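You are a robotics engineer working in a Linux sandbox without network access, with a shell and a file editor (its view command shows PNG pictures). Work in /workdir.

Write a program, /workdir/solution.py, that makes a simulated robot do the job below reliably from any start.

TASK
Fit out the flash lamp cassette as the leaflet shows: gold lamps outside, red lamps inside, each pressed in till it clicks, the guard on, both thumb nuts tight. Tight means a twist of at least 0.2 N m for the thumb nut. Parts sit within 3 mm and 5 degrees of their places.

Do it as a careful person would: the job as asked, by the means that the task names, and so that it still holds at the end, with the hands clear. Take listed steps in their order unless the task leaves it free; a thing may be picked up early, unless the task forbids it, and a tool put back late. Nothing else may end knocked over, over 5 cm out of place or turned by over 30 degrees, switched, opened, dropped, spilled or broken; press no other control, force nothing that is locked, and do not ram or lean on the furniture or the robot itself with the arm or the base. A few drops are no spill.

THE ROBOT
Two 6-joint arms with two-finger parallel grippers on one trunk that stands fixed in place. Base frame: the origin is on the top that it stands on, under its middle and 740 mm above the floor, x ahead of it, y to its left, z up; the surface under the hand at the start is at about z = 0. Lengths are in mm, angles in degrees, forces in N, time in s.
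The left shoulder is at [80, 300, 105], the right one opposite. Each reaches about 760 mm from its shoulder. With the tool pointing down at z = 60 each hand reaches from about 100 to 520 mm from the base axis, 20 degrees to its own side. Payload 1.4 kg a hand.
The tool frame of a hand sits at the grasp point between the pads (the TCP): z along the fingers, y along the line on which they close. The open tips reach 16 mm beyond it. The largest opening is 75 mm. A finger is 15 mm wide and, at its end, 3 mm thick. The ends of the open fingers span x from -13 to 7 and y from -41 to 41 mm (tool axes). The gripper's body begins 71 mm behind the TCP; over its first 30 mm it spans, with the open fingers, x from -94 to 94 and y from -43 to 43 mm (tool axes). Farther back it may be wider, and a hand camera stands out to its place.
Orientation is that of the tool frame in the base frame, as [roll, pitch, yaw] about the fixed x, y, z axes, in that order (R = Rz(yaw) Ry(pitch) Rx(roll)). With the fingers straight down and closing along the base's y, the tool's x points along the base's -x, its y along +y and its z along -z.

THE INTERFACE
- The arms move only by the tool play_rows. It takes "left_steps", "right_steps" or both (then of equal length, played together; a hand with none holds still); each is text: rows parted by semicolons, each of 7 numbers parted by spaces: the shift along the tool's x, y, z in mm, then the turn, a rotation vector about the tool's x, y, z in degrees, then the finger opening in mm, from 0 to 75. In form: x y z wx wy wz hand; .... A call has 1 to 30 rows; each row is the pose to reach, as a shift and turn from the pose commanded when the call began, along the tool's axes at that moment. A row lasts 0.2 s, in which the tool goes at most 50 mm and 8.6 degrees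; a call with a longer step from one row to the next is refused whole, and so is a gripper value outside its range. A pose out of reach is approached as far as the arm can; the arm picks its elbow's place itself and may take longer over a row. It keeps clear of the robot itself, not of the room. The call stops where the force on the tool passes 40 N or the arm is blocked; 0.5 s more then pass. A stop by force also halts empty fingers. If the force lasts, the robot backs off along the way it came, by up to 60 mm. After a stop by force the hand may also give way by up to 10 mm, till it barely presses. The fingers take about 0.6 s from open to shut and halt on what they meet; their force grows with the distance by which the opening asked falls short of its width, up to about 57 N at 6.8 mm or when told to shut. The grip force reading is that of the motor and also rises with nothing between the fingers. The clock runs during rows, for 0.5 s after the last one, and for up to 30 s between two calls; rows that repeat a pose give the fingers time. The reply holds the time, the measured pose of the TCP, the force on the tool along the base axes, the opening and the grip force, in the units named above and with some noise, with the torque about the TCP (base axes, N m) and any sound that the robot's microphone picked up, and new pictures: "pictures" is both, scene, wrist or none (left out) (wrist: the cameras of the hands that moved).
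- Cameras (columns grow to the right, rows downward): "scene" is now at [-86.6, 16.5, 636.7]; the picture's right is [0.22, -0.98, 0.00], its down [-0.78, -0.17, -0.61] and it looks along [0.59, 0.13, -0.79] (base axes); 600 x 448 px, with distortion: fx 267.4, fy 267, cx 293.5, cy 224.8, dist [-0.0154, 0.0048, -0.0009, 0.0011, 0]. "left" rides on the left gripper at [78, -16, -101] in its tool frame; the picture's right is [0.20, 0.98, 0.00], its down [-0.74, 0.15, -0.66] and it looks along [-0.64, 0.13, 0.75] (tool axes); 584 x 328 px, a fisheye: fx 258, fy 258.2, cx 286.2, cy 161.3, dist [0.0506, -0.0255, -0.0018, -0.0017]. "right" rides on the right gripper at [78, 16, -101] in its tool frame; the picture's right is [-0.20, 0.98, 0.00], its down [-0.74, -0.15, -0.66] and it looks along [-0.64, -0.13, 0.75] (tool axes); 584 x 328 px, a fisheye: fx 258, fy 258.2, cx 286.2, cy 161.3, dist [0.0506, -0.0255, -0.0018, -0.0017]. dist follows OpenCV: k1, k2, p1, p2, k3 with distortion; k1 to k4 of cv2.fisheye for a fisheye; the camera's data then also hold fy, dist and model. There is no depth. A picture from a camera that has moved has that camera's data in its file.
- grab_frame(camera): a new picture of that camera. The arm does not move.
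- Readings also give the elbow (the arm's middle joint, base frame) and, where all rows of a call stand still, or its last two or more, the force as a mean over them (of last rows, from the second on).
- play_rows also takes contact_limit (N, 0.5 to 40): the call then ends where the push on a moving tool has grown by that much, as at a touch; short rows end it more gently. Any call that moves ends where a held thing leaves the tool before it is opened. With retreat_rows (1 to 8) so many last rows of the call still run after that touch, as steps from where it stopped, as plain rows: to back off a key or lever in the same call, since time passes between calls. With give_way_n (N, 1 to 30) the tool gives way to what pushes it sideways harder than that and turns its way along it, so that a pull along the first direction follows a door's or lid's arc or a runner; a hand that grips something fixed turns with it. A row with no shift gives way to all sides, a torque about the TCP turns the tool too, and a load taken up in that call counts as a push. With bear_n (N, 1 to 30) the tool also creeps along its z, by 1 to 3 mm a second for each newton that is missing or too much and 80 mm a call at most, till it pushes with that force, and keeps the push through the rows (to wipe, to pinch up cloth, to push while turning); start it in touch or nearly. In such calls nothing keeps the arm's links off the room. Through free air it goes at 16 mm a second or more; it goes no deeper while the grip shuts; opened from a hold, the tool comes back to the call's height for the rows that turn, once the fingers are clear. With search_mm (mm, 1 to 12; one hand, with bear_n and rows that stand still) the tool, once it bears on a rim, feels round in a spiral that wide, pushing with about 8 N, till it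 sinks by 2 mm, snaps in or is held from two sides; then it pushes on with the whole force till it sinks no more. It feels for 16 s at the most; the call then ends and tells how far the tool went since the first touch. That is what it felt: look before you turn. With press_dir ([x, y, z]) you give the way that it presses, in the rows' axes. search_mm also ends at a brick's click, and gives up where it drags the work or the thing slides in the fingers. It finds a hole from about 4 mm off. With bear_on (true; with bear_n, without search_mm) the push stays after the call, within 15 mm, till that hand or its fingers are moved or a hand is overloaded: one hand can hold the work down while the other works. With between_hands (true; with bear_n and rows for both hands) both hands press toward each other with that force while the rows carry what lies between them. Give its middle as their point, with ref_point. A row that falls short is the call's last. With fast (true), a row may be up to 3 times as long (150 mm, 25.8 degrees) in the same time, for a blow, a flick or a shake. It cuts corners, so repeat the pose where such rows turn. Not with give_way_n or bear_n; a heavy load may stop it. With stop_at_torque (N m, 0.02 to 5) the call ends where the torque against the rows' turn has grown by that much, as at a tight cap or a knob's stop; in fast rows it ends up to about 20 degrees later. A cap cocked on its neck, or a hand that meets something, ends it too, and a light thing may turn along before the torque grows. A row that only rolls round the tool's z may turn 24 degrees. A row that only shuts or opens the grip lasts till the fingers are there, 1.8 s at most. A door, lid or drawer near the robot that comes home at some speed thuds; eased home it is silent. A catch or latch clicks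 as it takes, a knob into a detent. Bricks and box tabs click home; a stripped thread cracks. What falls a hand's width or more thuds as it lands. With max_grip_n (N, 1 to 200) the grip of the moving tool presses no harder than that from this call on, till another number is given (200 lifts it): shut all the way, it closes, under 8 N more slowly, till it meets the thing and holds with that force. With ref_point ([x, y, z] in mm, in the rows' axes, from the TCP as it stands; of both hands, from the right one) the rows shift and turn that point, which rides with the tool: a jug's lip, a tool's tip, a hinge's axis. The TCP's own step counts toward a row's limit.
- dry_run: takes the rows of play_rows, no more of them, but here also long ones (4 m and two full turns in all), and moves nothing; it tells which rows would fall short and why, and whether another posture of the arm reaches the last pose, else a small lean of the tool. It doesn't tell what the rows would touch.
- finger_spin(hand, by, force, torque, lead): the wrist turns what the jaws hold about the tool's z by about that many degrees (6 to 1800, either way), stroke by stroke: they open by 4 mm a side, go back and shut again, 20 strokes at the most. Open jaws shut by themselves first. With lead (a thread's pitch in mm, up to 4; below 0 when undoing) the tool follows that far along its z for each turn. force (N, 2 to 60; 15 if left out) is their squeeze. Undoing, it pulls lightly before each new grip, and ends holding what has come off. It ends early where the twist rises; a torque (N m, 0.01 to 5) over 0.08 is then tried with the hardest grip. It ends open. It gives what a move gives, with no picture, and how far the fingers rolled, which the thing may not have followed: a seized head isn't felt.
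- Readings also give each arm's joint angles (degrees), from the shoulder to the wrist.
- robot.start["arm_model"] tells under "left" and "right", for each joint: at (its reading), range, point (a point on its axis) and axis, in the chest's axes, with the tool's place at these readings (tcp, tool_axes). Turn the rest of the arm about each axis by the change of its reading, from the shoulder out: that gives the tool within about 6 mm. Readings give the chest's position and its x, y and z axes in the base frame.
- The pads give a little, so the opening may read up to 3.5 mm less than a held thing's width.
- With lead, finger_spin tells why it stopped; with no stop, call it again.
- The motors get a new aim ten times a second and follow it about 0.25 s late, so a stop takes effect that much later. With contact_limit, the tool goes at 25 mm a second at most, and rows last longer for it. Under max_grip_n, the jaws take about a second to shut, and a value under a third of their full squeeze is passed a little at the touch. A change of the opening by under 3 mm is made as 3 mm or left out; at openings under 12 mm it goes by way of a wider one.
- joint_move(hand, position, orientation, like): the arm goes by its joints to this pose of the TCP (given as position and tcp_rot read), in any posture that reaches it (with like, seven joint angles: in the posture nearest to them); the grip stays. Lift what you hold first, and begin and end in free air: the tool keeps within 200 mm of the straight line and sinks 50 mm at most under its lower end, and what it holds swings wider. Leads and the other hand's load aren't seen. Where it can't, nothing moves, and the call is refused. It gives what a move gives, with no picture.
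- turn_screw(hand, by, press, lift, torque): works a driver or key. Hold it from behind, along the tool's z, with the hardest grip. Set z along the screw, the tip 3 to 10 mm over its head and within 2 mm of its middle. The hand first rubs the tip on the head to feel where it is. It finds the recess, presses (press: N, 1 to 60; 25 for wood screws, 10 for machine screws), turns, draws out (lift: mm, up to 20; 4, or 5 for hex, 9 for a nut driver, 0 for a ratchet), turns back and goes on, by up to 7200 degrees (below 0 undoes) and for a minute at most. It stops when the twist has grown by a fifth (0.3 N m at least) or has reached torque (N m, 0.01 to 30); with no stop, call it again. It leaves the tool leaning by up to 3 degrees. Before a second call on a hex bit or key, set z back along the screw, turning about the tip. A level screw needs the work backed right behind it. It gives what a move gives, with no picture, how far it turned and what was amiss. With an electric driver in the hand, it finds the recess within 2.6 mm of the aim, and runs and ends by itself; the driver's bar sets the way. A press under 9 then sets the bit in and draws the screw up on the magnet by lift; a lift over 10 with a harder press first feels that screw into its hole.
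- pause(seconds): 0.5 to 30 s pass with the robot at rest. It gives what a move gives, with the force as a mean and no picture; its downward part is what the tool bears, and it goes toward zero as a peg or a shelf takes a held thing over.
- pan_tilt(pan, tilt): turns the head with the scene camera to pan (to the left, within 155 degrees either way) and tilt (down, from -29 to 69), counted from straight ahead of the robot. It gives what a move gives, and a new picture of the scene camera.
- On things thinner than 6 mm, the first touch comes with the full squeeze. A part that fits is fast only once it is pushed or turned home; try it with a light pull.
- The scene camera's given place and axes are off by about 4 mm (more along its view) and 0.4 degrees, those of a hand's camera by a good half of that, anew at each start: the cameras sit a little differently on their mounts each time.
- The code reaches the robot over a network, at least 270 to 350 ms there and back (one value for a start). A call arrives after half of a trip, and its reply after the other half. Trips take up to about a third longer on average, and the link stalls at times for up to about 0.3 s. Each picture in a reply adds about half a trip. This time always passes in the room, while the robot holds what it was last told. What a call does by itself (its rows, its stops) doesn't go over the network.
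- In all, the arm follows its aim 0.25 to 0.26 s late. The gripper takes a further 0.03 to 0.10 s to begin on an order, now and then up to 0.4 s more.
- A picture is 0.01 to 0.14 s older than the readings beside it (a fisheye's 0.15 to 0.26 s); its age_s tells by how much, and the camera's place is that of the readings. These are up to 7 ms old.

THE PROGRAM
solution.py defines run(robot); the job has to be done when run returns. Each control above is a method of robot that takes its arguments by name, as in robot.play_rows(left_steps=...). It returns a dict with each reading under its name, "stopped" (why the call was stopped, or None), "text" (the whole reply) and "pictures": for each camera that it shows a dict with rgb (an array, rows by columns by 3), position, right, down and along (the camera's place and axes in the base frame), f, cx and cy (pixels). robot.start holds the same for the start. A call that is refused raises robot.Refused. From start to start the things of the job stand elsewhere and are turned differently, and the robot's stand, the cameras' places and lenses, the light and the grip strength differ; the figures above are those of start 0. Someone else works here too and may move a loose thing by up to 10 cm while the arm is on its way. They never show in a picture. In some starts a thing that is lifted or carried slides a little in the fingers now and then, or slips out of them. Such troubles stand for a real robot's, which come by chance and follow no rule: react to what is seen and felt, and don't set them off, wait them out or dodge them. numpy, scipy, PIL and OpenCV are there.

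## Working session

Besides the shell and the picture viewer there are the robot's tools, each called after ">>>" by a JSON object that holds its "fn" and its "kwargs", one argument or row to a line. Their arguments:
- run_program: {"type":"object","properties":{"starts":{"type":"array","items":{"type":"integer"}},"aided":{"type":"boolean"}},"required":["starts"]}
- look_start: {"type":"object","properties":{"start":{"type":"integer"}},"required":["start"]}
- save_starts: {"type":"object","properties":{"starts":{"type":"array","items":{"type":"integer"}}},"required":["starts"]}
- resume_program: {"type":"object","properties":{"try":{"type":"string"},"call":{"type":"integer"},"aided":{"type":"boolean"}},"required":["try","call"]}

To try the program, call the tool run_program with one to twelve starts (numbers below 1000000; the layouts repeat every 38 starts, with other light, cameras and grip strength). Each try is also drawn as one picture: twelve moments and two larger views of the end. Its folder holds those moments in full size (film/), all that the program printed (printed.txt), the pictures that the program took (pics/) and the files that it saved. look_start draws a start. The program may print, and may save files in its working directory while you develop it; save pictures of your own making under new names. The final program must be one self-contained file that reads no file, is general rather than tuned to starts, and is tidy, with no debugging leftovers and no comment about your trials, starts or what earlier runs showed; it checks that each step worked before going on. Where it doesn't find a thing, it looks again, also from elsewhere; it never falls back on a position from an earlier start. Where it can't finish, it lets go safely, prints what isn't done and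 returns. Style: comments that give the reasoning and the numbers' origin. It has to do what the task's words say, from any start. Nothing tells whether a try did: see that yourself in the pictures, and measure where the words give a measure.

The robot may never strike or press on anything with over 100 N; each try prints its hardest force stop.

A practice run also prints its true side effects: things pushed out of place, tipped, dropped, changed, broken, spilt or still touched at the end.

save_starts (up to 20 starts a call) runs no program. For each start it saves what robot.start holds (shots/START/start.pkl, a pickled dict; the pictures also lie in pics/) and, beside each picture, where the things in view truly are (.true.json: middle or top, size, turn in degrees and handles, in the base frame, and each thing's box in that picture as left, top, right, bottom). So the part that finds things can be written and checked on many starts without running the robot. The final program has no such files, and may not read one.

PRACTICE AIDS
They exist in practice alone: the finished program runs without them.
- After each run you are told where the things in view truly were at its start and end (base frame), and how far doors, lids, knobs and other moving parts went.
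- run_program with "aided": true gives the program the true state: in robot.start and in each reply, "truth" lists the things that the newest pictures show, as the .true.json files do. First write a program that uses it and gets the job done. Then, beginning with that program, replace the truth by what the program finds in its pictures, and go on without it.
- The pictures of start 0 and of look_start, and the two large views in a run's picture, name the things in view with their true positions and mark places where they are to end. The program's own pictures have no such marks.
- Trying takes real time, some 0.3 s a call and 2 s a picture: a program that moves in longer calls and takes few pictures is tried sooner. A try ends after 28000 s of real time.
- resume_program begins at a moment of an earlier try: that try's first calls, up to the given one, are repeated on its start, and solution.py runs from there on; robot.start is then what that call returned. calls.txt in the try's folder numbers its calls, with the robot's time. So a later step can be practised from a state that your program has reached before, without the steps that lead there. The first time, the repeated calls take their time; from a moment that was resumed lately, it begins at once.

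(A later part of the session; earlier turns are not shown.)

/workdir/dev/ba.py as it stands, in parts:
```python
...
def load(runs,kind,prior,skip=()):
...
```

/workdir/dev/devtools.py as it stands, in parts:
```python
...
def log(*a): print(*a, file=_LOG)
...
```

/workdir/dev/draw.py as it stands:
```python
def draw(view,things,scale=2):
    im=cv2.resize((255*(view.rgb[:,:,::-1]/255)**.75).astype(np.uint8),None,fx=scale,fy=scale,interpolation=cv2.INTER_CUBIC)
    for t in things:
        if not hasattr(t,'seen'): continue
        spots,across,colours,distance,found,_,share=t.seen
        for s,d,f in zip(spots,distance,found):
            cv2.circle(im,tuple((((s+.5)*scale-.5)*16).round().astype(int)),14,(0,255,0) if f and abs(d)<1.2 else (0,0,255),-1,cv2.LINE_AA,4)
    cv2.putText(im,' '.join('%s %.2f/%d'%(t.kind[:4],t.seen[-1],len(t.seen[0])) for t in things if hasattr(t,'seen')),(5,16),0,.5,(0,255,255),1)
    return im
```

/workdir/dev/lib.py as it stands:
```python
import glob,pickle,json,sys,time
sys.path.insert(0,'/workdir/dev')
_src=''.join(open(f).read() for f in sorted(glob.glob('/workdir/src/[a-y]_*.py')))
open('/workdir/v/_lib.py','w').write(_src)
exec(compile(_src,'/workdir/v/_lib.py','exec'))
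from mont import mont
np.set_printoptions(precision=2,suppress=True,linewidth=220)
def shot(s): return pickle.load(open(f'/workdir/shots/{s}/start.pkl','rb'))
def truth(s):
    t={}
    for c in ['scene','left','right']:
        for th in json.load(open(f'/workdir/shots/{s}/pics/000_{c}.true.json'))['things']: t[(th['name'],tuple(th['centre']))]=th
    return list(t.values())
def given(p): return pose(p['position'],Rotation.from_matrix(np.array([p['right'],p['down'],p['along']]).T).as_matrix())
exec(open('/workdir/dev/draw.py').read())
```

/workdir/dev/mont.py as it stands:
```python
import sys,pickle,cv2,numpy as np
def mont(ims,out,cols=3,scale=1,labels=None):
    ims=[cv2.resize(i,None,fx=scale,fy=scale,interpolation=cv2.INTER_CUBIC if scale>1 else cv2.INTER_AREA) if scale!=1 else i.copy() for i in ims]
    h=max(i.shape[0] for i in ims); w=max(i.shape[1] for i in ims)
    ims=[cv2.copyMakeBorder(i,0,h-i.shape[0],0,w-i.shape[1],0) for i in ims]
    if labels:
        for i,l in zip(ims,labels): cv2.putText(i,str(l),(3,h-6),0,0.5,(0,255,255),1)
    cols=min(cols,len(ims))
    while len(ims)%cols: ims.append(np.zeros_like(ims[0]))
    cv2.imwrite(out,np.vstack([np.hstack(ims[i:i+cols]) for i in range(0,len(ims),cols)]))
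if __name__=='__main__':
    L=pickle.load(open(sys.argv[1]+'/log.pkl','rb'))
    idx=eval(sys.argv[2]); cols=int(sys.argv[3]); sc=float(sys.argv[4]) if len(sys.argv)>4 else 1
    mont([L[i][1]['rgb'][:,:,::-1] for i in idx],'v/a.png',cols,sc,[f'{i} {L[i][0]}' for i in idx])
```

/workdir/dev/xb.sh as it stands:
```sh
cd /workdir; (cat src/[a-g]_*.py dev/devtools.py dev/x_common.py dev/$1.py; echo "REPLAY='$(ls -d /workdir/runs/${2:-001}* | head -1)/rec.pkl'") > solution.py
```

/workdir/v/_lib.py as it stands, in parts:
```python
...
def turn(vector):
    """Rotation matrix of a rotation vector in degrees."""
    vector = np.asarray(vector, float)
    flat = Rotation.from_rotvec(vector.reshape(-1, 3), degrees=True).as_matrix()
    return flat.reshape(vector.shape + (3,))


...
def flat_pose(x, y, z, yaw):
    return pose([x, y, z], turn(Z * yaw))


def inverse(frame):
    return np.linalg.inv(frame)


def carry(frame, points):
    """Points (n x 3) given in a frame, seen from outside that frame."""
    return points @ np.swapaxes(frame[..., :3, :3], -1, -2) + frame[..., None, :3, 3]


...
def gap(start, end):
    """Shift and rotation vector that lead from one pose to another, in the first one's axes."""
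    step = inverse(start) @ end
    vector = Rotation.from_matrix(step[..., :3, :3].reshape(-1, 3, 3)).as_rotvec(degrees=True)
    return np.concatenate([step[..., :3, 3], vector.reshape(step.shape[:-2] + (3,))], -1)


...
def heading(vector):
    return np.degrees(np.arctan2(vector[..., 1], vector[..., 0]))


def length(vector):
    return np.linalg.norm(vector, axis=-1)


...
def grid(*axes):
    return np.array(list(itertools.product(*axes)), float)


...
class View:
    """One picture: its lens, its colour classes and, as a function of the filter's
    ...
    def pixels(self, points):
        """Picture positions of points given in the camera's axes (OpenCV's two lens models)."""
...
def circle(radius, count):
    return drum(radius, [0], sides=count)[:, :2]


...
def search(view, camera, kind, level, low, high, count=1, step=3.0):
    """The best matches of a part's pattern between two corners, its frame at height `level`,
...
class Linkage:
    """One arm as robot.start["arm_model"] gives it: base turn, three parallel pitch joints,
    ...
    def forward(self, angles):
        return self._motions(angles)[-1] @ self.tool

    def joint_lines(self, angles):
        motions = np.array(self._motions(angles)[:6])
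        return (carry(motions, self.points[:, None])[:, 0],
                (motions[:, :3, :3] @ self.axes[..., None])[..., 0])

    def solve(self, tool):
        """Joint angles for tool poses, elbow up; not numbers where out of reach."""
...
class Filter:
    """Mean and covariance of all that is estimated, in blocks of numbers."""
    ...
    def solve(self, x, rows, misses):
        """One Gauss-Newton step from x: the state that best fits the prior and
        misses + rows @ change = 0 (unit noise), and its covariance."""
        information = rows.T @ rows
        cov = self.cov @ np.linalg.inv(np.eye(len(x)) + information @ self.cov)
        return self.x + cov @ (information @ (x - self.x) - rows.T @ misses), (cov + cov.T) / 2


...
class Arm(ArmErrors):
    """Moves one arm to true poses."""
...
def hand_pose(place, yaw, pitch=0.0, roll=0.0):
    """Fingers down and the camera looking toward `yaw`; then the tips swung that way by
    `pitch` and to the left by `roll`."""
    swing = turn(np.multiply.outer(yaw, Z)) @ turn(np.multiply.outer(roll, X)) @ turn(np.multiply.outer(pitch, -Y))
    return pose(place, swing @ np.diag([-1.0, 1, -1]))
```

>>> {"fn": "resume_program", "kwargs": {
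  "try": "013_start2",
  "call": 73,
  "aided": true
}}

```text
start 2: the program ran to its end; ended at 273 s after 32 calls; force stops 0; side effects: cassette nut is still touched; picture: runs/014_start2/film.png
truly, at the start (base frame, mm): lamp cassette middle [421.0, 67.0, 27.0], turned -90.0 degrees; lamp guard middle [300.0, 484.0, 10.0], turned -74.0 degrees; quartz lamp middle [337.0, -203.0, 9.0], turned -89.0 degrees; quartz lamp middle [189.0, -125.0, 9.0], turned 91.0 degrees; quartz lamp middle [391.0, -221.0, 9.0], turned -87.0 degrees; quartz lamp middle [558.0, -302.0, 9.0], turned 112.0 degrees; quartz lamp middle [472.0, -220.0, 9.0], turned 94.0 degrees; thumb nut middle [253.0, 172.0, 9.0], turned 168.0 degrees; thumb nut middle [307.0, 264.0, 9.0], turned -12.0 degrees; leaflet middle [703.0, 189.0, 133.0], turned -92.0 degrees; terminal block middle [718.0, -450.0, 12.0], turned 91.0 degrees; parts bin middle [719.0, -460.0, 38.0], turned -86.0 degrees
truly, at the end (base frame, mm): lamp cassette middle [421.0, 67.0, 27.0], turned -90.0 degrees; lamp guard middle [422.0, 67.0, 50.0], turned -90.0 degrees; quartz lamp middle [337.0, -203.0, 9.0], turned -89.0 degrees; quartz lamp middle [189.0, -125.0, 9.0], turned 91.0 degrees; quartz lamp middle [391.0, -221.0, 9.0], turned -87.0 degrees; quartz lamp middle [558.0, -302.0, 9.0], turned 112.0 degrees; quartz lamp middle [472.0, -220.0, 9.0], turned 94.0 degrees; thumb nut middle [253.0, 172.0, 9.0], turned 168.0 degrees; thumb nut middle [422.0, 192.0, 53.0], turned 42.0 degrees; leaflet middle [703.0, 189.0, 133.0], turned -92.0 degrees; terminal block middle [718.0, -450.0, 12.0], turned 91.0 degrees; parts bin middle [719.0, -460.0, 38.0], turned -86.0 degrees
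```

```bash
cd /workdir; ls runs | tail -2; cat runs/014*/log.txt | grep -v truth | cut -c1-300
```

```text
013_start2
014_start2
218.0 0 roll 21.3 tq [-0.21, -0.06, -0.03] None F [2.57, -0.08, 0.89] [([422.0, 192.0, 53.0], 75.0)] [([421.0, 67.0, 27.0], -90.0)] [([422.0, 67.0, 50.0], -90.0)]  
time: 218.0
left_position: [428.4, 185.5, 66.5]
left_tcp_rot: [-176.2, 4.3, -172.6]
left_force: [1.7, -1.4, 1.3]
left_mean force: [2.57, -0.08, 0.89]
left_torque: [-0.21, -0.06, -0.03]
left_gripper_width: 25.2
left_grasp_force: 53.9
left_joint angles: [14.0, 30.1, 0.0, 79.3, 65.2, 88.0, 21.3]
left_elbow: [208.1, 262.9, 333.9]
right_position: [397.2, -297.0, 121.7]
right_tcp_rot: [179.9, -1.8, 180.0]
right_force: [0.6, 0.2, -0.4]
right_mean force: [-0.05, -0.27, -0.15]
right_torque: [-0.02, 0.03, 0.05]
right_gripper_width: 75.1
right_grasp_force: 0.1
right_joint angles: [0.4, 26.3, 0.0, 73.2, 82.3, 89.8, 0.4]
right_elbow: [196.9, -299.0, 341.9]
left joints allow a turn about the tool's z of: [140.0, -90.0]
chest position: [-0.1, -0.1, 105.0]
chest axes: [[1.0, 0.0, 0.0], [0.0, 1.0, 0.0], [0.0, 0.0, 1.0]]
head pan, tilt: [14.7, 57.4]
219.7 3 roll 20.4 tq [0.19, 0.13, 0.14] None F [-3.59, 0.36, 0.4] [([422.0, 192.0, 53.0], 75.0)] [([421.0, 67.0, 27.0], -90.0)] [([422.0, 67.0, 50.0], -90.0)]  
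221.5 3 roll 18.6 tq [0.24, 0.1, 0.2] None F [2.63, -1.15, 0.64] [([422.0, 192.0, 53.0], 73.0)] [([421.0, 67.0, 27.0], -90.0)] [([422.0, 67.0, 50.0], -90.0)]  
223.3 3 roll 16.1 tq [0.07, -0.01, 0.22] None F [-0.95, -0.23, 0.49] [([422.0, 192.0, 53.0], 70.0)] [([421.0, 67.0, 27.0], -90.0)] [([422.0, 67.0, 50.0], -90.0)]  
225.0 3 roll 13.5 tq [0.27, 0.04, 0.26] None F [-2.17, -0.34, -0.01] [([422.0, 192.0, 53.0], 68.0)] [([421.0, 67.0, 27.0], -90.0)] [([422.0, 67.0, 50.0], -90.0)]  
226.8 3 roll 10.9 tq [0.21, 0.06, 0.28] None F [2.56, -1.66, 0.66] [([422.0, 192.0, 53.0], 66.0)] [([421.0, 67.0, 27.0], -90.0)] [([422.0, 67.0, 50.0], -90.0)]  
228.5 3 roll 8.5 tq [-0.09, 0.04, 0.32] None F [-2.97, 0.09, -0.22] [([422.0, 192.0, 53.0], 64.0)] [([421.0, 67.0, 27.0], -90.0)] [([422.0, 67.0, 50.0], -90.0)]  
230.3 3 roll 5.7 tq [-0.13, 0.0, 0.38] None F [-2.36, -0.14, -0.01] [([422.0, 192.0, 53.0], 61.0)] [([421.0, 67.0, 27.0], -90.0)] [([422.0, 67.0, 50.0], -90.0)]  
232.0 3 roll 3.4 tq [0.1, -0.05, 0.4] None F [-4.1, 0.24, 0.23] [([422.0, 192.0, 53.0], 59.0)] [([421.0, 67.0, 27.0], -90.0)] [([422.0, 67.0, 50.0], -90.0)]  
233.8 3 roll 1.0 tq [0.23, -0.02, 0.44] None F [-0.29, -1.22, 0.33] [([422.0, 192.0, 53.0], 56.0)] [([421.0, 67.0, 27.0], -90.0)] [([422.0, 67.0, 50.0], -90.0)]  
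235.6 3 roll -1.6 tq [0.18, -0.14, 0.46] None F [-0.03, -1.39, 0.49] [([422.0, 192.0, 53.0], 54.0)] [([421.0, 67.0, 27.0], -90.0)] [([422.0, 67.0, 50.0], -90.0)]  
237.3 3 roll -4.1 tq [0.15, -0.12, 0.52] None F [2.24, -2.2, 0.65] [([422.0, 192.0, 53.0], 52.0)] [([421.0, 67.0, 27.0], -90.0)] [([422.0, 67.0, 50.0], -90.0)]  
239.1 3 roll -6.6 tq [-0.05, 0.02, 0.49] None F [0.45, -1.47, 0.28] [([422.0, 192.0, 53.0], 50.0)] [([421.0, 67.0, 27.0], -90.0)] [([422.0, 67.0, 50.0], -90.0)]  
240.8 3 roll -8.8 tq [0.15, -0.27, 0.57] None F [-2.75, -0.67, 0.16] [([422.0, 192.0, 53.0], 48.0)] [([421.0, 67.0, 27.0], -90.0)] [([422.0, 67.0, 50.0], -90.0)]  
242.6 3 roll -11.4 tq [0.16, -0.3, 0.58] None F [3.14, -2.73, 0.61] [([422.0, 192.0, 53.0], 46.0)] [([421.0, 67.0, 27.0], -90.0)] [([422.0, 67.0, 50.0], -90.0)]  
244.3 3 roll -14.1 tq [0.0, 0.05, 0.6] None F [-1.14, -1.15, 0.15] [([422.0, 192.0, 53.0], 44.0)] [([421.0, 67.0, 27.0], -90.0)] [([422.0, 67.0, 50.0], -90.0)]  
246.1 3 roll -16.7 tq [0.06, -0.25, 0.6] None F [2.18, -2.62, 0.87] [([422.0, 192.0, 53.0], 43.0)] [([421.0, 67.0, 27.0], -90.0)] [([422.0, 67.0, 50.0], -90.0)]  
247.8 6 roll -24.5 tq [0.09, -0.16, 0.24] None F [3.07, -3.06, 0.56] [([422.0, 192.0, 53.0], 43.0)] [([421.0, 67.0, 27.0], -90.0)] [([422.0, 67.0, 50.0], -90.0)]  
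249.6 6 roll -29.6 tq [-0.03, 0.05, 0.35] None F [0.29, -2.15, 0.66] [([422.0, 192.0, 53.0], 43.0)] [([421.0, 67.0, 27.0], -90.0)] [([422.0, 67.0, 50.0], -90.0)]  
251.4 6 roll -34.2 tq [0.16, -0.29, 0.36] None F [3.05, -4.06, 1.95] [([422.0, 192.0, 53.0], 43.0)] [([421.0, 67.0, 27.0], -90.0)] [([422.0, 67.0, 50.0], -90.0)]  
253.1 6 roll -41.3 tq [-0.1, 0.0, -0.02] None F [3.07, -4.85, 0.9] [([422.0, 192.0, 53.0], 42.0)] [([421.0, 67.0, 27.0], -90.0)] [([422.0, 67.0, 50.0], -90.0)] stopped in row 3 (left hand): the held thing left the tool; the commanded pose is now the measured one 
254.9 6 roll -46.9 tq [-0.09, 0.02, 0.04] None F [2.7, -1.17, 0.64] [([422.0, 192.0, 53.0], 42.0)] [([421.0, 67.0, 27.0], -90.0)] [([422.0, 67.0, 50.0], -90.0)]  
256.7 6 roll -52.7 tq [-0.06, -0.01, 0.02] None F [2.46, -1.16, 0.29] [([422.0, 192.0, 53.0], 42.0)] [([421.0, 67.0, 27.0], -90.0)] [([422.0, 67.0, 50.0], -90.0)]  
258.4 6 roll -58.2 tq [-0.03, 0.06, 0.05] None F [3.02, -1.37, 0.65] [([422.0, 192.0, 53.0], 42.0)] [([421.0, 67.0, 27.0], -90.0)] [([422.0, 67.0, 50.0], -90.0)]  
260.2 6 roll -64.1 tq [-0.03, -0.04, -0.03] None F [2.76, -1.14, 0.66] [([422.0, 192.0, 53.0], 42.0)] [([421.0, 67.0, 27.0], -90.0)] [([422.0, 67.0, 50.0], -90.0)]  
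261.9 6 roll -69.8 tq [-0.08, 0.0, 0.01] None F [2.72, -0.71, 0.74] [([422.0, 192.0, 53.0], 42.0)] [([421.0, 67.0, 27.0], -90.0)] [([422.0, 67.0, 50.0], -90.0)]  
263.7 6 roll -75.5 tq [-0.03, 0.0, 0.01] None F [2.9, -1.36, 0.41] [([422.0, 192.0, 53.0], 42.0)] [([421.0, 67.0, 27.0], -90.0)] [([422.0, 67.0, 50.0], -90.0)]  
265.5 6 roll -81.5 tq [-0.06, -0.04, 0.02] None F [1.46, -0.76, 0.42] [([422.0, 192.0, 53.0], 42.0)] [([421.0, 67.0, 27.0], -90.0)] [([422.0, 67.0, 50.0], -90.0)]  
267.2 6 roll -87.3 tq [-0.05, -0.03, -0.01] None F [3.67, -1.82, 1.03] [([422.0, 192.0, 53.0], 42.0)] [([421.0, 67.0, 27.0], -90.0)] [([422.0, 67.0, 50.0], -90.0)]  
269.0 6 roll -93.5 tq [-0.03, -0.02, 0.0] None F [1.48, -0.89, -0.03] [([422.0, 192.0, 53.0], 42.0)] [([421.0, 67.0, 27.0], -90.0)] [([422.0, 67.0, 50.0], -90.0)]  
270.7 6 roll -99.4 tq [0.01, 0.01, 0.05] None F [2.8, -1.56, 0.39] [([422.0, 192.0, 53.0], 42.0)] [([421.0, 67.0, 27.0], -90.0)] [([422.0, 67.0, 50.0], -90.0)]  
272.9 0 roll -100.3 tq [0.12, 0.01, 0.0] None F [3.04, -2.7, 0.18] [([422.0, 192.0, 53.0], 42.0)] [([421.0, 67.0, 27.0], -90.0)] [([422.0, 67.0, 50.0], -90.0)]  
```

```bash
cd /workdir
cat > dev/t28.py <<'E'
exec(open('/workdir/dev/lib.py').read())
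B={'L':np.array([60,300.]),'R':np.array([60,-300.])}
for s in range(38):
    T=truth(s); out=[]
    lf=[t for t in T if t['name']=='leaflet'][0]
    for t in T:
        if t['name'] in('quartz lamp','thumb nut','lamp guard'):
            d={k:length(np.array(t['centre'][:2])-b) for k,b in B.items()}; k=min(d,key=d.get); az=heading(np.array(t['centre'][:2])-B[k])
            if d[k]<190 or d[k]>520 or abs(az)>80: out.append('%s(%d,%d)%s%d az%d rel%d'%(t['name'].split()[-1],*t['centre'][:2],k,d[k],az,(t['yaw']-az+90)%180-90))
    n=[sum(t['name']==k for t in T) for k in('quartz lamp','lamp guard','thumb nut')]
    print(s,n if n!=[5,1,2] else '','leaf',lf['centre'][:2],lf['yaw'],*out,sep=' | ')
print(shot(0)['arm_model']['left']['range'])
print(set(t['name'] for s in range(38) for t in truth(s)))
E
python3 dev/t28.py
cat > dev/x5.py <<'E'


def run(robot):
    F=Filter(); a=Arm(robot,'left',F); seen=set()
    for z in (20,):
      for pitch,roll in ((0,0),(-20,0),(20,0),(0,20),(0,-20)):
        for dy in (0,45,90,-90,110):
            rs=np.arange(260,60,-10.); P=hand_pose(a.linkage.foot+np.outer(rs,X)+Z*z,np.full(len(rs),float(dy)),np.full(len(rs),float(pitch)),np.full(len(rs),float(roll)))
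            r=robot.dry_run(left_steps='; '.join(' '.join('%.2f'%v for v in (*g,45)) for g in gap(a.command,P)))
            room=a.linkage.room(a.linkage.solve(P))
            log('pitch',pitch,'roll',roll,'dy',dy,'joint-limit r',rs[room>0].min(initial=999),r['text'][:420].replace('\n',' / '))
E
bash dev/xb.sh x5 013
```

```text
0 |  | leaf | [697.0, 173.0] | -92.0 | lamp(661,-139)R622 az14 rel9 | nut(161,306)L101 az3 rel-62
1 |  | leaf | [704.0, 120.0] | -96.0 | nut(228,288)L168 az-4 rel-69
2 |  | leaf | [703.0, 189.0] | -92.0
3 |  | leaf | [716.0, -66.0] | -93.0 | lamp(240,-310)R180 az-3 rel-50 | nut(128,234)L94 az-44 rel82
4 |  | leaf | [693.0, 182.0] | -89.0 | lamp(137,-134)R182 az65 rel37
5 |  | leaf | [638.0, 270.0] | -84.0 | lamp(146,-158)R166 az58 rel-72 | lamp(600,-233)R544 az7 rel-74 | nut(165,246)L118 az-27 rel75
6 |  | leaf | [685.0, 27.0] | -94.0 | lamp(217,-404)R188 az-33 rel-77
7 |  | leaf | [698.0, 164.0] | -88.0 | lamp(546,66)L539 az-25 rel-63 | lamp(597,-190)R548 az11 rel28 | nut(145,260)L93 az-25 rel70
8 |  | leaf | [685.0, 131.0] | -89.0 | nut(141,225)L110 az-42 rel88 | nut(224,393)L188 az29 rel-82
9 |  | leaf | [644.0, 160.0] | -87.0 | lamp(70,-168)R132 az85 rel77 | nut(91,142)L161 az-78 rel-23 | nut(137,453)L171 az63 rel-2
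10 | [5, 1, 1] | leaf | [674.0, 115.0] | -86.0 | lamp(658,-238)R601 az5 rel24 | nut(197,342)L143 az17 rel-50
11 |  | leaf | [713.0, -296.0] | -87.0 | nut(524,23)L540 az-30 rel-52
12 |  | leaf | [676.0, 174.0] | -90.0 | lamp(226,-300)R166 az0 rel-48 | nut(109,175)L134 az-68 rel81
13 |  | leaf | [699.0, -19.0] | -97.0 | lamp(191,-305)R131 az-2 rel-64 | nut(196,224)L155 az-29 rel32
14 |  | leaf | [696.0, 1.0] | -89.0 | lamp(191,-415)R174 az-41 rel87
15 |  | leaf | [735.0, 111.0] | -90.0 | lamp(588,-126)R555 az18 rel75 | nut(144,203)L128 az-49 rel78
16 |  | leaf | [706.0, 295.0] | -82.0 | lamp(109,7)L297 az-80 rel-8 | lamp(550,-75)R539 az24 rel83 | nut(153,303)L93 az1 rel56
17 |  | leaf | [691.0, 118.0] | -86.0 | lamp(192,-371)R149 az-28 rel-25 | lamp(641,-254)R582 az4 rel62 | lamp(488,-1)R522 az34 rel66 | nut(215,382)L175 az27 rel-55
18 |  | leaf | [710.0, 94.0] | -94.0
19 |  | leaf | [707.0, 150.0] | -91.0 | lamp(102,152)L153 az-74 rel56 | nut(106,467)L173 az74 rel14
20 |  | leaf | [718.0, 228.0] | -85.0 | nut(151,255)L101 az-26 rel-58
21 | [5, 1, 1] | leaf | [726.0, 49.0] | -92.0 | lamp(93,-46)R256 az82 rel11 | nut(177,202)L152 az-39 rel89
22 |  | leaf | [666.0, 68.0] | -90.0 | lamp(209,-300)R149 az0 rel77 | lamp(608,-358)R551 az-6 rel44
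23 |  | leaf | [696.0, 130.0] | -90.0 | lamp(568,-155)R528 az15 rel78 | nut(193,299)L133 az0 rel84
24 |  | leaf | [705.0, 5.0] | -85.0 | nut(182,166)L181 az-47 rel-16Traceback (most recent call last):
  File "/workdir/dev/t28.py", line 5, in <module>
    lf=[t for t in T if t['name']=='leaflet'][0]
       ~~~~~~~~~~~~~~~~~~~~~~~~~~~~~~~~~~~~~~^^^
IndexError: list index out of range
```

>>> {"fn": "run_program", "kwargs": {
  "starts": [2],
  "aided": true
}}

```text
start 2: the program ran to its end; ended at 8 s after 25 calls; force stops 0; side effects: none; picture: runs/015_start2/film.png
truly, at the start (base frame, mm): lamp cassette middle [421.0, 67.0, 27.0], turned -90.0 degrees; lamp guard middle [300.0, 484.0, 10.0], turned -74.0 degrees; quartz lamp middle [337.0, -203.0, 9.0], turned -89.0 degrees; quartz lamp middle [189.0, -125.0, 9.0], turned 91.0 degrees; quartz lamp middle [391.0, -221.0, 9.0], turned -87.0 degrees; quartz lamp middle [558.0, -302.0, 9.0], turned 112.0 degrees; quartz lamp middle [472.0, -220.0, 9.0], turned 94.0 degrees; thumb nut middle [253.0, 172.0, 9.0], turned 168.0 degrees; thumb nut middle [307.0, 264.0, 9.0], turned -12.0 degrees; leaflet middle [703.0, 189.0, 133.0], turned -92.0 degrees; terminal block middle [718.0, -450.0, 12.0], turned 91.0 degrees; parts bin middle [719.0, -460.0, 38.0], turned -86.0 degrees
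truly, at the end (base frame, mm): lamp cassette middle [421.0, 67.0, 27.0], turned -90.0 degrees; lamp guard middle [300.0, 484.0, 10.0], turned -74.0 degrees; quartz lamp middle [337.0, -203.0, 9.0], turned -89.0 degrees; quartz lamp middle [189.0, -125.0, 9.0], turned 91.0 degrees; quartz lamp middle [391.0, -221.0, 9.0], turned -87.0 degrees; quartz lamp middle [558.0, -302.0, 9.0], turned 112.0 degrees; quartz lamp middle [472.0, -220.0, 9.0], turned 94.0 degrees; thumb nut middle [253.0, 172.0, 9.0], turned 168.0 degrees; thumb nut middle [307.0, 264.0, 9.0], turned -12.0 degrees; leaflet middle [703.0, 189.0, 133.0], turned -92.0 degrees; terminal block middle [718.0, -450.0, 12.0], turned 91.0 degrees; parts bin middle [719.0, -460.0, 38.0], turned -86.0 degrees
```

```bash
cd /workdir && cat runs/015*/log.txt | cut -c1-400
```

```text
pitch 0 roll 0 dy 0 joint-limit r 70.0 left hand would fall short: row 11, 12, 13, 14, 15, 16, 17, 18, 19, 20 (row 11: the arm would meet the robot's body; short by 4.0 mm and 0.0 degrees; no clear posture reaches the last pose from here)
pitch 0 roll 0 dy 45 joint-limit r 70.0 left hand would fall short: row 18, 19, 20 (row 18: the arm would meet the robot's body; short by 10.0 mm and 0.0 degrees; no clear posture reaches the last pose from here; it does with the tool turned by [-21.0, 21.0, 0.0] degrees about the base axes)
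pitch 0 roll 0 dy 90 joint-limit r 70.0 left hand would fall short: row 15, 16, 17, 18, 19, 20 (row 15: the arm would meet the robot's body; short by 11.0 mm and 0.0 degrees; no clear posture reaches the last pose from here)
pitch 0 roll 0 dy -90 joint-limit r 70.0 left hand would fall short: row 15, 16, 17, 18, 19, 20 (row 15: the arm would meet the robot's body; short by 8.0 mm and 0.0 degrees; no clear posture reaches the last pose from here)
pitch 0 roll 0 dy 110 joint-limit r 70.0 left hand would fall short: row 14, 15, 16, 17, 18, 19, 20 (row 14: the arm would meet the robot's body; short by 10.0 mm and 0.0 degrees; no clear posture reaches the last pose from here)
pitch -20 roll 0 dy 0 joint-limit r 70.0 left hand would fall short: row 15, 16, 17, 18, 19, 20 (row 15: the arm would meet the robot's body; short by 4.0 mm and 0.0 degrees; no clear posture reaches the last pose from here; it does with the tool turned by [0.0, 30.0, 0.0] degrees about the base axes)
pitch -20 roll 0 dy 45 joint-limit r 70.0 every row is in reach
pitch -20 roll 0 dy 90 joint-limit r 70.0 left hand would fall short: row 15, 16, 17, 18, 19, 20 (row 15: the arm would meet the robot's body; short by 5.0 mm and 0.0 degrees; no clear posture reaches the last pose from here)
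pitch -20 roll 0 dy -90 joint-limit r 70.0 left hand would fall short: row 16, 17, 18, 19, 20 (row 16: the arm would meet the robot's body; short by 11.0 mm and 0.0 degrees; no clear posture reaches the last pose from here)
pitch -20 roll 0 dy 110 joint-limit r 70.0 left hand would fall short: row 14, 15, 16, 17, 18, 19, 20 (row 14: the arm would meet the robot's body; short by 9.0 mm and 0.0 degrees; no clear posture reaches the last pose from here)
pitch 20 roll 0 dy 0 joint-limit r 70.0 left hand would fall short: row 8, 9, 10, 11, 12, 13, 14, 15, 16, 17, 18, 19, 20 (row 8: the arm would meet the robot's body; short by 10.0 mm and 0.0 degrees; no clear posture reaches the last pose from here)
pitch 20 roll 0 dy 45 joint-limit r 70.0 left hand would fall short: row 16, 17, 18, 19, 20 (row 16: the arm would meet the robot's body; short by 12.0 mm and 0.0 degrees; no clear posture reaches the last pose from here)
pitch 20 roll 0 dy 90 joint-limit r 70.0 left hand would fall short: row 15, 16, 17, 18, 19, 20 (row 15: the arm would meet the robot's body; short by 11.0 mm and 0.0 degrees; no clear posture reaches the last pose from here)
pitch 20 roll 0 dy -90 joint-limit r 70.0 left hand would fall short: row 15, 16, 17, 18, 19, 20 (row 15: the arm would meet the robot's body; short by 11.0 mm and 0.0 degrees; no clear posture reaches the last pose from here)
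pitch 20 roll 0 dy 110 joint-limit r 130.0 left hand would fall short: row 14, 15, 16, 17, 18, 19, 20 (row 14: the arm would meet the robot's body; short by 8.0 mm and 0.0 degrees; no clear posture reaches the last pose from here)
pitch 0 roll 20 dy 0 joint-limit r 70.0 left hand would fall short: row 14, 15, 16, 17, 18, 19, 20 (row 14: the arm would meet the robot's body; short by 11.0 mm and 0.0 degrees; no clear posture reaches the last pose from here; it does with the tool turned by [15.0, 0.0, 0.0] degrees about the base axes)
pitch 0 roll 20 dy 45 joint-limit r 70.0 left hand would fall short: row 19, 20 (row 19: the arm would meet the robot's body; short by 11.0 mm and 0.0 degrees; no clear posture reaches the last pose from here)
pitch 0 roll 20 dy 90 joint-limit r 70.0 left hand would fall short: row 17, 18, 19, 20 (row 17: the arm would meet the robot's body; short by 7.0 mm and 0.0 degrees; no clear posture reaches the last pose from here)
pitch 0 roll 20 dy -90 joint-limit r 70.0 left hand would fall short: row 15, 16, 17, 18, 19, 20 (row 15: the arm would meet the robot's body; short by 9.0 mm and 0.0 degrees; no clear posture reaches the last pose from here)
pitch 0 roll 20 dy 110 joint-limit r 70.0 left hand would fall short: row 16, 17, 18, 19, 20 (row 16: the arm would meet the robot's body; short by 4.0 mm and 0.0 degrees; no clear posture reaches the last pose from here)
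pitch 0 roll -20 dy 0 joint-limit r 70.0 left hand would fall short: row 12, 13, 14, 15, 16, 17, 18, 19, 20 (row 12: the arm would meet the robot's body; short by 13.0 mm and 0.0 degrees; no clear posture reaches the last pose from here)
pitch 0 roll -20 dy 45 joint-limit r 70.0 left hand would fall short: row 15, 16, 17, 18, 19, 20 (row 15: the arm would meet the robot's body; short by 6.0 mm and 0.0 degrees; no clear posture reaches the last pose from here; it does with the tool turned by [1.0, 29.0, -7.0] degrees about the base axes)
pitch 0 roll -20 dy 90 joint-limit r 70.0 left hand would fall short: row 14, 15, 16, 17, 18, 19, 20 (row 14: the arm would meet the robot's body; short by 6.0 mm and 0.0 degrees; no clear posture reaches the last pose from here)
pitch 0 roll -20 dy -90 joint-limit r 70.0 left hand would fall short: row 17, 18, 19, 20 (row 17: the arm would meet the robot's body; short by 6.0 mm and 0.0 degrees; no clear posture reaches the last pose from here)
pitch 0 roll -20 dy 110 joint-limit r 70.0 left hand would fall short: row 13, 14, 15, 16, 17, 18, 19, 20 (row 13: the arm would meet the robot's body; short by 9.0 mm and 0.0 degrees; no clear posture reaches the last pose from here)
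```

```bash
cd /workdir && sed -i "s/lf=\[t for t in T if t\['name'\]=='leaflet'\]\[0\]/lf=([t for t in T if t['name']=='leaflet']+[dict(centre=[0,0],yaw=0)])[0]/" dev/t28.py && python3 dev/t28.py | tail -15
cat > dev/x5.py <<'E'


def run(robot):
    import re
    F=Filter(); rng=np.random.default_rng(1); out=[]
    for side in ('left','right'):
      a=Arm(robot,side,F)
      for k in range(130):
            z=rng.choice([18,18,50,90,130]); pitch=rng.uniform(-25,30); roll=rng.choice([0,0,rng.uniform(-15,15)]); dy=rng.uniform(-110,110); az=rng.uniform(-70,70)
            rs=np.arange(230,55,-6.); u=turn(Z*az)@X; o=np.ones(len(rs)); P=hand_pose(a.linkage.foot+np.outer(rs,u)+Z*z,o*(az+dy),o*pitch,o*roll)
            r=robot.dry_run(**{side+'_steps':'; '.join(' '.join('%.2f'%v for v in (*g,45)) for g in gap(a.command,P))})
            m=re.search(r'\(row (\d+): ([^;]*);',r['text'])
            out.append((side,P,a.linkage.solve(P),int(m[1])-1 if m else None,m[2] if m else '',(z,pitch,roll,dy,az)))
    pickle.dump(out,open('dry.pkl','wb'))
E
bash dev/xb.sh x5 013
```

```text
25 |  | leaf | [0, 0] | 0 | lamp(143,142)L178 az-62 rel-41 | lamp(612,-175)R565 az12 rel-84 | nut(165,373)L127 az34 rel72
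26 |  | leaf | [0, 0] | 0 | guard(529,535)L524 az26 rel-29
27 |  | leaf | [662.0, 272.0] | -90.0 | lamp(635,-151)R593 az14 rel57 | nut(141,231)L106 az-40 rel-62
28 | [5, 1, 1] | leaf | [721.0, 124.0] | -94.0 | lamp(241,-249)R188 az15 rel63 | lamp(608,-212)R555 az9 rel-62
29 |  | leaf | [717.0, 97.0] | -91.0 | nut(234,368)L186 az21 rel26
30 |  | leaf | [686.0, -105.0] | -90.0 | lamp(232,-329)R174 az-9 rel-87 | nut(97,49)L253 az-81 rel78
31 |  | leaf | [655.0, 158.0] | -88.0 | lamp(132,-132)R182 az66 rel17 | nut(177,284)L118 az-7 rel-11 | nut(57,473)L173 az90 rel-52
32 |  | leaf | [658.0, 62.0] | -90.0 | lamp(208,-349)R155 az-18 rel82 | lamp(611,-185)R562 az11 rel-16
33 |  | leaf | [698.0, 151.0] | -94.0 | lamp(235,-263)R178 az11 rel64
34 |  | leaf | [680.0, -8.0] | -87.0 | nut(180,210)L150 az-36 rel78
35 |  | leaf | [711.0, 204.0] | -90.0 | nut(156,275)L99 az-14 rel-42 | nut(236,285)L176 az-4 rel-5
36 |  | leaf | [668.0, 15.0] | -92.0 | nut(244,314)L184 az4 rel-47
37 |  | leaf | [0, 0] | 0 | lamp(235,-298)R175 az0 rel-70 | lamp(615,-290)R555 az1 rel48 | nut(108,411)L120 az66 rel9
[[-148.0, 173.0], [-88.0, 118.0], [0.0, 0.0], [2.0, 175.0], [-88.0, 88.0], [2.0, 178.0], [-118.0, 118.0]]
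{'leaflet', 'terminal block', 'lamp guard', 'lamp cassette', 'thumb nut', 'quartz lamp', 'parts bin'}
```

>>> {"fn": "run_program", "kwargs": {
  "starts": [2],
  "aided": true
}}

```text
start 2: the program ran to its end; ended at 79 s after 260 calls; force stops 0; side effects: none; picture: runs/016_start2/film.png
truly, at the start (base frame, mm): lamp cassette middle [421.0, 67.0, 27.0], turned -90.0 degrees; lamp guard middle [300.0, 484.0, 10.0], turned -74.0 degrees; quartz lamp middle [337.0, -203.0, 9.0], turned -89.0 degrees; quartz lamp middle [189.0, -125.0, 9.0], turned 91.0 degrees; quartz lamp middle [391.0, -221.0, 9.0], turned -87.0 degrees; quartz lamp middle [558.0, -302.0, 9.0], turned 112.0 degrees; quartz lamp middle [472.0, -220.0, 9.0], turned 94.0 degrees; thumb nut middle [253.0, 172.0, 9.0], turned 168.0 degrees; thumb nut middle [307.0, 264.0, 9.0], turned -12.0 degrees; leaflet middle [703.0, 189.0, 133.0], turned -92.0 degrees; terminal block middle [718.0, -450.0, 12.0], turned 91.0 degrees; parts bin middle [719.0, -460.0, 38.0], turned -86.0 degrees
truly, at the end (base frame, mm): lamp cassette middle [421.0, 67.0, 27.0], turned -90.0 degrees; lamp guard middle [300.0, 484.0, 10.0], turned -74.0 degrees; quartz lamp middle [337.0, -203.0, 9.0], turned -89.0 degrees; quartz lamp middle [189.0, -125.0, 9.0], turned 91.0 degrees; quartz lamp middle [391.0, -221.0, 9.0], turned -87.0 degrees; quartz lamp middle [558.0, -302.0, 9.0], turned 112.0 degrees; quartz lamp middle [472.0, -220.0, 9.0], turned 94.0 degrees; thumb nut middle [253.0, 172.0, 9.0], turned 168.0 degrees; thumb nut middle [307.0, 264.0, 9.0], turned -12.0 degrees; leaflet middle [703.0, 189.0, 133.0], turned -92.0 degrees; terminal block middle [718.0, -450.0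, 12.0], turned 91.0 degrees; parts bin middle [719.0, -460.0, 38.0], turned -86.0 degrees
```

```bash
cd /workdir && cat > dev/t29.py <<'E'
exec(open('/workdir/dev/lib.py').read())
D=pickle.load(open(glob.glob('runs/016*/dry.pkl')[0],'rb')); L={k:Linkage(shot(2),k) for k in('left','right')}
print(L['left'].limits, L['left'].hand, L['left'].link, L['left'].shoulder,L['left'].upper,L['left'].fore)
import collections; print(collections.Counter(d[4] for d in D))
rows=[]
for side,P,A,i,why,par in D:
    if i is None or 'body' not in why or i==0: continue
    l=L[side]; T=P[i]; s=1 if side=='right' else -1
    rad=lambda pts: length((carry(T,np.array(pts,float))-l.foot)[:,:2]).min()
    J=l.joint_lines(A[i])[0]
    rows.append([*par,230-6*i,rad([[78,16*s,-101]]),rad(grid([6],[-43,43],[-75])),rad(grid([-94],[-43,43],[-75])),length((J[4]-l.foot)[:2]),length((J[3]-l.foot)[:2]),*A[i][1:4],s])
rows=np.array(rows); np.set_printoptions(precision=0,threshold=100000)
print('z pitch roll dy az r | cam body+ body- wrist w3 | q'); print(rows[np.argsort(rows[:,6])][::3])
E
python3 dev/t29.py
```

```text
[[-148.  173.]
 [ -88.  118.]
 [   2.  175.]
 [ -88.   88.]
 [   2.  178.]
 [-118.  118.]] [ 43.93  -0.06 166.32] [73.96  0.  ] [ 20. 105.] [  0.   264.03] [244.94  60.  ]
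Counter({"the arm would meet the robot's body": 218, 'joint 4 at its end (1 is at the shoulder)': 37, 'joint 4, 6 at its end (1 is at the shoulder)': 2, 'joint 6 at its end (1 is at the shoulder)': 2, '': 1})
z pitch roll dy az r | cam body+ body- wrist w3 | q
[[ 130.    2.    0.  -17.   13.   68.   16.   62.  159.  106.  104.  -38.  128.   88.   -1.]
 [  90.   -7.    0.  -22.  -21.   98.   33.   95.  194.  160.  169.  -23.  132.   77.   -1.]
 [  90.  -19.    0.   24.   67.   86.   43.   98.  192.  179.  203.  -14.  131.   82.    1.]
 [  90.  -10.   -8.   54.   64.   98.   48.   69.  165.  141.  148.  -28.  136.   77.    1.]
 [  18.  -12.   12.  -48.   67.   86.   56.   67.  165.  139.  151.  -21.  151.   60.    1.]
 [ 130.   13.    0.  -24.   30.   68.   57.   42.  138.   73.   58.  -48.  130.   86.    1.]
 [  90.   25.  -12.  -27.   -6.  134.   58.   89.  178.  132.  120.  -35.  137.   69.   -1.]
 [  50.  -11.    0.    7.  -48.  110.   59.  121.  217.  184.  197.  -13.  136.   67.   -1.]
 [  18.   -5.    0.   22.  -34.  104.   61.   97.  197.  160.  167.  -19.  146.   57.   -1.]
 [  18.  -15.    0.   59.  -58.   92.   63.   71.  162.  155.  172.  -15.  148.   61.    1.]
 [  18.   -5.    0.  -14.  -63.  122.   66.  120.  219.  179.  185.  -14.  143.   56.    1.]
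 [  18.  -10.    0.  -23.  -41.  104.   68.  104.  202.  174.  187.  -12.  144.   59.    1.]
 [  18.  -11.    0.   59.  -30.   98.   68.   72.  162.  151.  163.  -19.  148.   60.    1.]
 [  90.   -4.    0.  -55.  -56.  104.   70.   72.  164.  143.  147.  -28.  134.   77.   -1.]
 [  18.   -1.    0.  -39.   -5.   86.   71.   63.  162.  126.  127.  -31.  152.   60.    1.]
 [  18.   21.    0.  -20.   40.  146.   72.  105.  199.  130.  106.  -37.  154.   44.    1.]
 [  50.   27.   -8.  -21.  -31.  134.   73.   87.  176.  115.   93.  -43.  149.   56.    1.]
 [  18.    6.    0.   34.   15.  146.   73.  114.  211.  169.  162.  -21.  145.   50.    1.]
 [  18.   -3.    8.   31.    8.  128.   75.  113.  210.  185.  194.  -12.  141.   57.    1.]
 [ 130.   17.    0.  -37.   11.   74.   76.   31.  127.   68.   51.  -50.  131.   86.    1.]
 [  18.   -2.    0.  -43.   -5.   86.   76.   61.  159.  126.  128.  -30.  152.   60.    1.]
 [  18.   23.   -7.   36.   60.  164.   77.  108.  194.  132.  104.  -38.  155.   40.    1.]
 [  18.  -11.    0.  -63.   46.  104.   78.   75.  162.  154.  166.  -18.  148.   59.   -1.]
 [  18.   13.    0.   30.   11.  164.   79.  125.  220.  168.  153.  -23.  147.   45.    1.]
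 [  18.   -0.    0.   10.   17.  158.   79.  151.  251.  203.  204.  -10.  139.   52.    1.]
 [ 130.    1.    0.   63.  -62.   98.   80.   57.  144.  121.  120.  -34.  127.   86.    1.]
 [  18.    4.    0.   -1.  -41.  164.   81.  158.  256.  197.  192.  -13.  140.   49.   -1.]
 [  50.    6.    0.  -55.  -14.  116.   82.   74.  161.  133.  128.  -33.  144.   64.   -1.]
 [  18.   26.    0.   -3.  -63.  194.   83.  158.  247.  160.  127.  -30.  152.   31.    1.]
 [  50.   23.    0.  -17.    5.  194.   85.  152.  244.  171.  143.  -28.  143.   43.   -1.]
 [  18.   21.    0.   22.  -56.  188.   85.  144.  236.  170.  146.  -25.  149.   37.    1.]
 [  18.    8.    0.  -19.   26.  176.   86.  151.  250.  196.  186.  -15.  141.   46.   -1.]
 [  50.  -16.    0.  -16.  -67.  122.   86.  132.  228.  208.  228.   -5.  132.   69.    1.]
 [  90.   18.   10.  -46.  -37.  110.   88.   53.  143.   83.   57.  -52.  142.   70.    1.]
 [  18.  -18.    0.  -65.  -33.  116.   89.   90.  173.  176.  194.   -9.  144.   59.   -1.]
 [  90.   18.   12.   37.   27.   80.   90.   41.  132.  101.  101.  -40.  138.   82.   -1.]
 [  18.    1.    0.  -63.   39.  116.   92.   75.  157.  139.  138.  -27.  150.   57.   -1.]
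 [  18.    5.    0.   63.    6.  116.   94.   72.  152.  131.  127.  -31.  151.   57.    1.]
 [ 130.   10.    0.   68.  -51.   98.   95.   51.  126.  105.   99.  -39.  128.   86.    1.]
 [  90.  -20.    0.   56.  -23.   98.   98.   84.  173.  173.  196.  -15.  132.   81.   -1.]
 [  50.  -19.    0.   61.   16.   98.  102.   79.  166.  166.  187.  -15.  141.   70.   -1.]
 [ 130.   -6.    8.  -96.  -47.   98.  102.   46.  103.   92.   88.  -42.  131.   87.   -1.]
 [  18.   11.    0.   67.  -30.  122.  107.   75.  144.  127.  120.  -33.  151.   57.    1.]
 [  18.  -21.    0.   73.    2.   98.  110.   71.  151.  160.  182.  -11.  148.   61.   -1.]
 [  18.    1.    0.  -54.  -38.  122.  115.   85.  173.  149.  148.  -24.  148.   55.    1.]
 [  90.    4.   -9.  -58.   29.   98.  119.   67.  151.  140.  147.  -28.  134.   80.    1.]
 [  90.  -10.    4.   67.   54.  104.  120.   75.  157.  155.  168.  -23.  133.   79.   -1.]
 [  18.   -5.    0.  -82.  -39.  128.  122.   86.  144.  147.  150.  -23.  149.   57.   -1.]
 [  18.   -2.    0.   66.   20.  116.  125.   77.  157.  143.  145.  -25.  149.   57.   -1.]
 [ 130.   -4.    0.   82.  -11.   98.  127.   55.  124.  118.  121.  -34.  128.   88.   -1.]
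 [  50.    4.    0.  -63.  -25.  122.  128.   79.  159.  140.  136.  -30.  143.   64.    1.]
 [  90.   17.    0.   80.  -50.  116.  130.   72.  113.  115.  112.  -37.  136.   79.    1.]
 [  18.   -3.   -6.   76.  -53.  122.  131.   73.  144.  130.  126.  -31.  152.   55.   -1.]
 [  18.   23.  -11.   64.   25.  128.  131.   64.  125.   89.   65.  -52.  158.   55.   -1.]
 [  18.   18.   -9.   67.  -43.  128.  133.   67.  131.   98.   78.  -47.  157.   54.   -1.]
 [  50.   19.    0.  -63.   27.  128.  138.   76.  142.  122.  113.  -37.  145.   64.    1.]
 [  90.  -24.    0.  104.  -30.  116.  141.   70.  113.  138.  157.  -25.  140.   80.   -1.]
 [  90.   26.    0.  -84.  -54.  116.  143.   77.   96.  118.  124.  -34.  136.   83.   -1.]
 [  18.   -2.    0.   78.  -39.  122.  144.   79.  143.  140.  141.  -26.  150.   57.   -1.]
 [  18.   -3.   -1.   93.  -60.  146.  151.  101.  135.  148.  147.  -24.  149.   55.    1.]
 [  50.    6.    0.   98.  -37.  128.  153.   89.  108.  127.  127.  -33.  144.   68.    1.]
 [  18.   -5.   -7.  -86.   -9.  116.  157.   83.  136.  152.  163.  -19.  147.   61.    1.]
 [  50.   -5.    0.   91.   18.  128.  161.   85.  129.  139.  142.  -28.  144.   66.   -1.]
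 [  50.   10.    0.  -95.  -59.  140.  163.  101.  118.  140.  139.  -29.  142.   67.   -1.]
 [  18.   29.    0.   93.   39.  128.  167.   98.   93.  137.  151.  -23.  148.   66.    1.]
 [  50.   22.    0.   83.   -4.  128.  171.   86.  113.  127.  128.  -32.  144.   70.   -1.]
 [  50.    9.    0.  110.   14.  134.  177.  105.   90.  129.  132.  -31.  143.   70.    1.]
 [  18.   12.    0.  -99.  -17.  128.  184.   93.  101.  127.  128.  -31.  150.   62.    1.]
 [  50.   25.    1.  -97.   15.  122.  186.   92.   86.  126.  137.  -30.  143.   75.    1.]
 [  18.   -5.    8. -100.   63.  164.  189.  112.  132.  143.  135.  -27.  151.   49.    1.]
 [  18.    5.    0.  109.  -36.  134.  193.  101.   94.  127.  128.  -30.  151.   60.   -1.]
 [  18.   12.    0. -109.    2.  134.  200.  106.   90.  132.  136.  -28.  149.   62.    1.]
 [  18.   12.   10.   97.  -67.  146.  209.  122.  134.  176.  190.  -13.  141.   63.   -1.]]
```

```bash
cd /workdir && cat > dev/t30.py <<'E'
exec(open('/workdir/dev/lib.py').read())
for s in (0,25,26,37): st=shot(s); print(s,st['left_position'],st['left_tcp_rot'],st['left_joint angles'],st['right_position'],st['head pan, tilt'])
ims=[]
for s in (2,11,5,25,26,37):
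    st=shot(s); p=st['pictures']['scene']; C=given(p); v=View(p,lambda x:C,None); im=cv2.resize(p['rgb'][...,::-1],None,fx=2,fy=2)
    for t in truth(s):
        if t['name']=='leaflet':
            f=flat_pose(*t['centre'][:2],0,t['yaw'])
            for back,col in ((0,(0,0,255)),(96,(0,255,255)),(140,(255,0,255))):
                for q in v.pixels(carry(inverse(C)@f,np.array([[x,-96+back,265*(back>0)] for x in range(-210,211,30)],float))): cv2.circle(im,tuple((q*2).round().astype(int)),2,col,-1)
    ims.append(im[:600,200:1000])
mont(ims,'v/a.png',3,.8)
l=Linkage(shot(0),'left')
for q in ([0,5,95,72,90,0],[0,0,100,72,90,0],[0,-10,110,70,90,0],[0,-20,115,70,90,0]): T=l.forward(np.array(q,float)); print(q,T[:3,3]-l.foot,T[:3,2])
E
python3 dev/t30.py
```

```text
0 [396.9, 296.9, 114.0] [-179.8, -1.2, 179.9] [0.4, 25.7, 0.0, 75.7, 79.8, 89.8, 0.3] [397.6, -296.7, 121.2] [12.6, 52.6]
25 [213.8, 511.2, 116.0] [179.9, -0.6, -179.8] [-46.6, 4.1, 0.0, 102.5, 73.7, 90.5, -46.4] [397.6, -296.7, 121.2] [8.9, 60.1]
26 [214.0, 514.6, 124.1] [179.5, -0.1, 179.9] [-47.0, 4.0, 0.0, 100.7, 75.0, 90.5, -47.1] [399.0, -297.2, 125.9] [16.1, 56.8]
37 [267.3, 470.4, 112.6] [179.4, 0.1, -179.8] [-34.0, 6.6, 0.0, 100.5, 72.5, 90.4, -33.8] [398.2, -297.1, 120.5] [4.6, 55.9]
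[0, 5, 95, 72, 90, 0] [284.57   0.02 140.46] [ 0.14  0.   -0.99]
[0, 0, 100, 72, 90, 0] [261.56   0.02 141.47] [ 0.14  0.   -0.99]
[0, -10, 110, 70, 90, 0] [224.23   0.02 137.25] [ 0.17  0.   -0.98]
[0, -20, 115, 70, 90, 0] [198.67   0.02 148.  ] [ 0.26  0.   -0.97]
```

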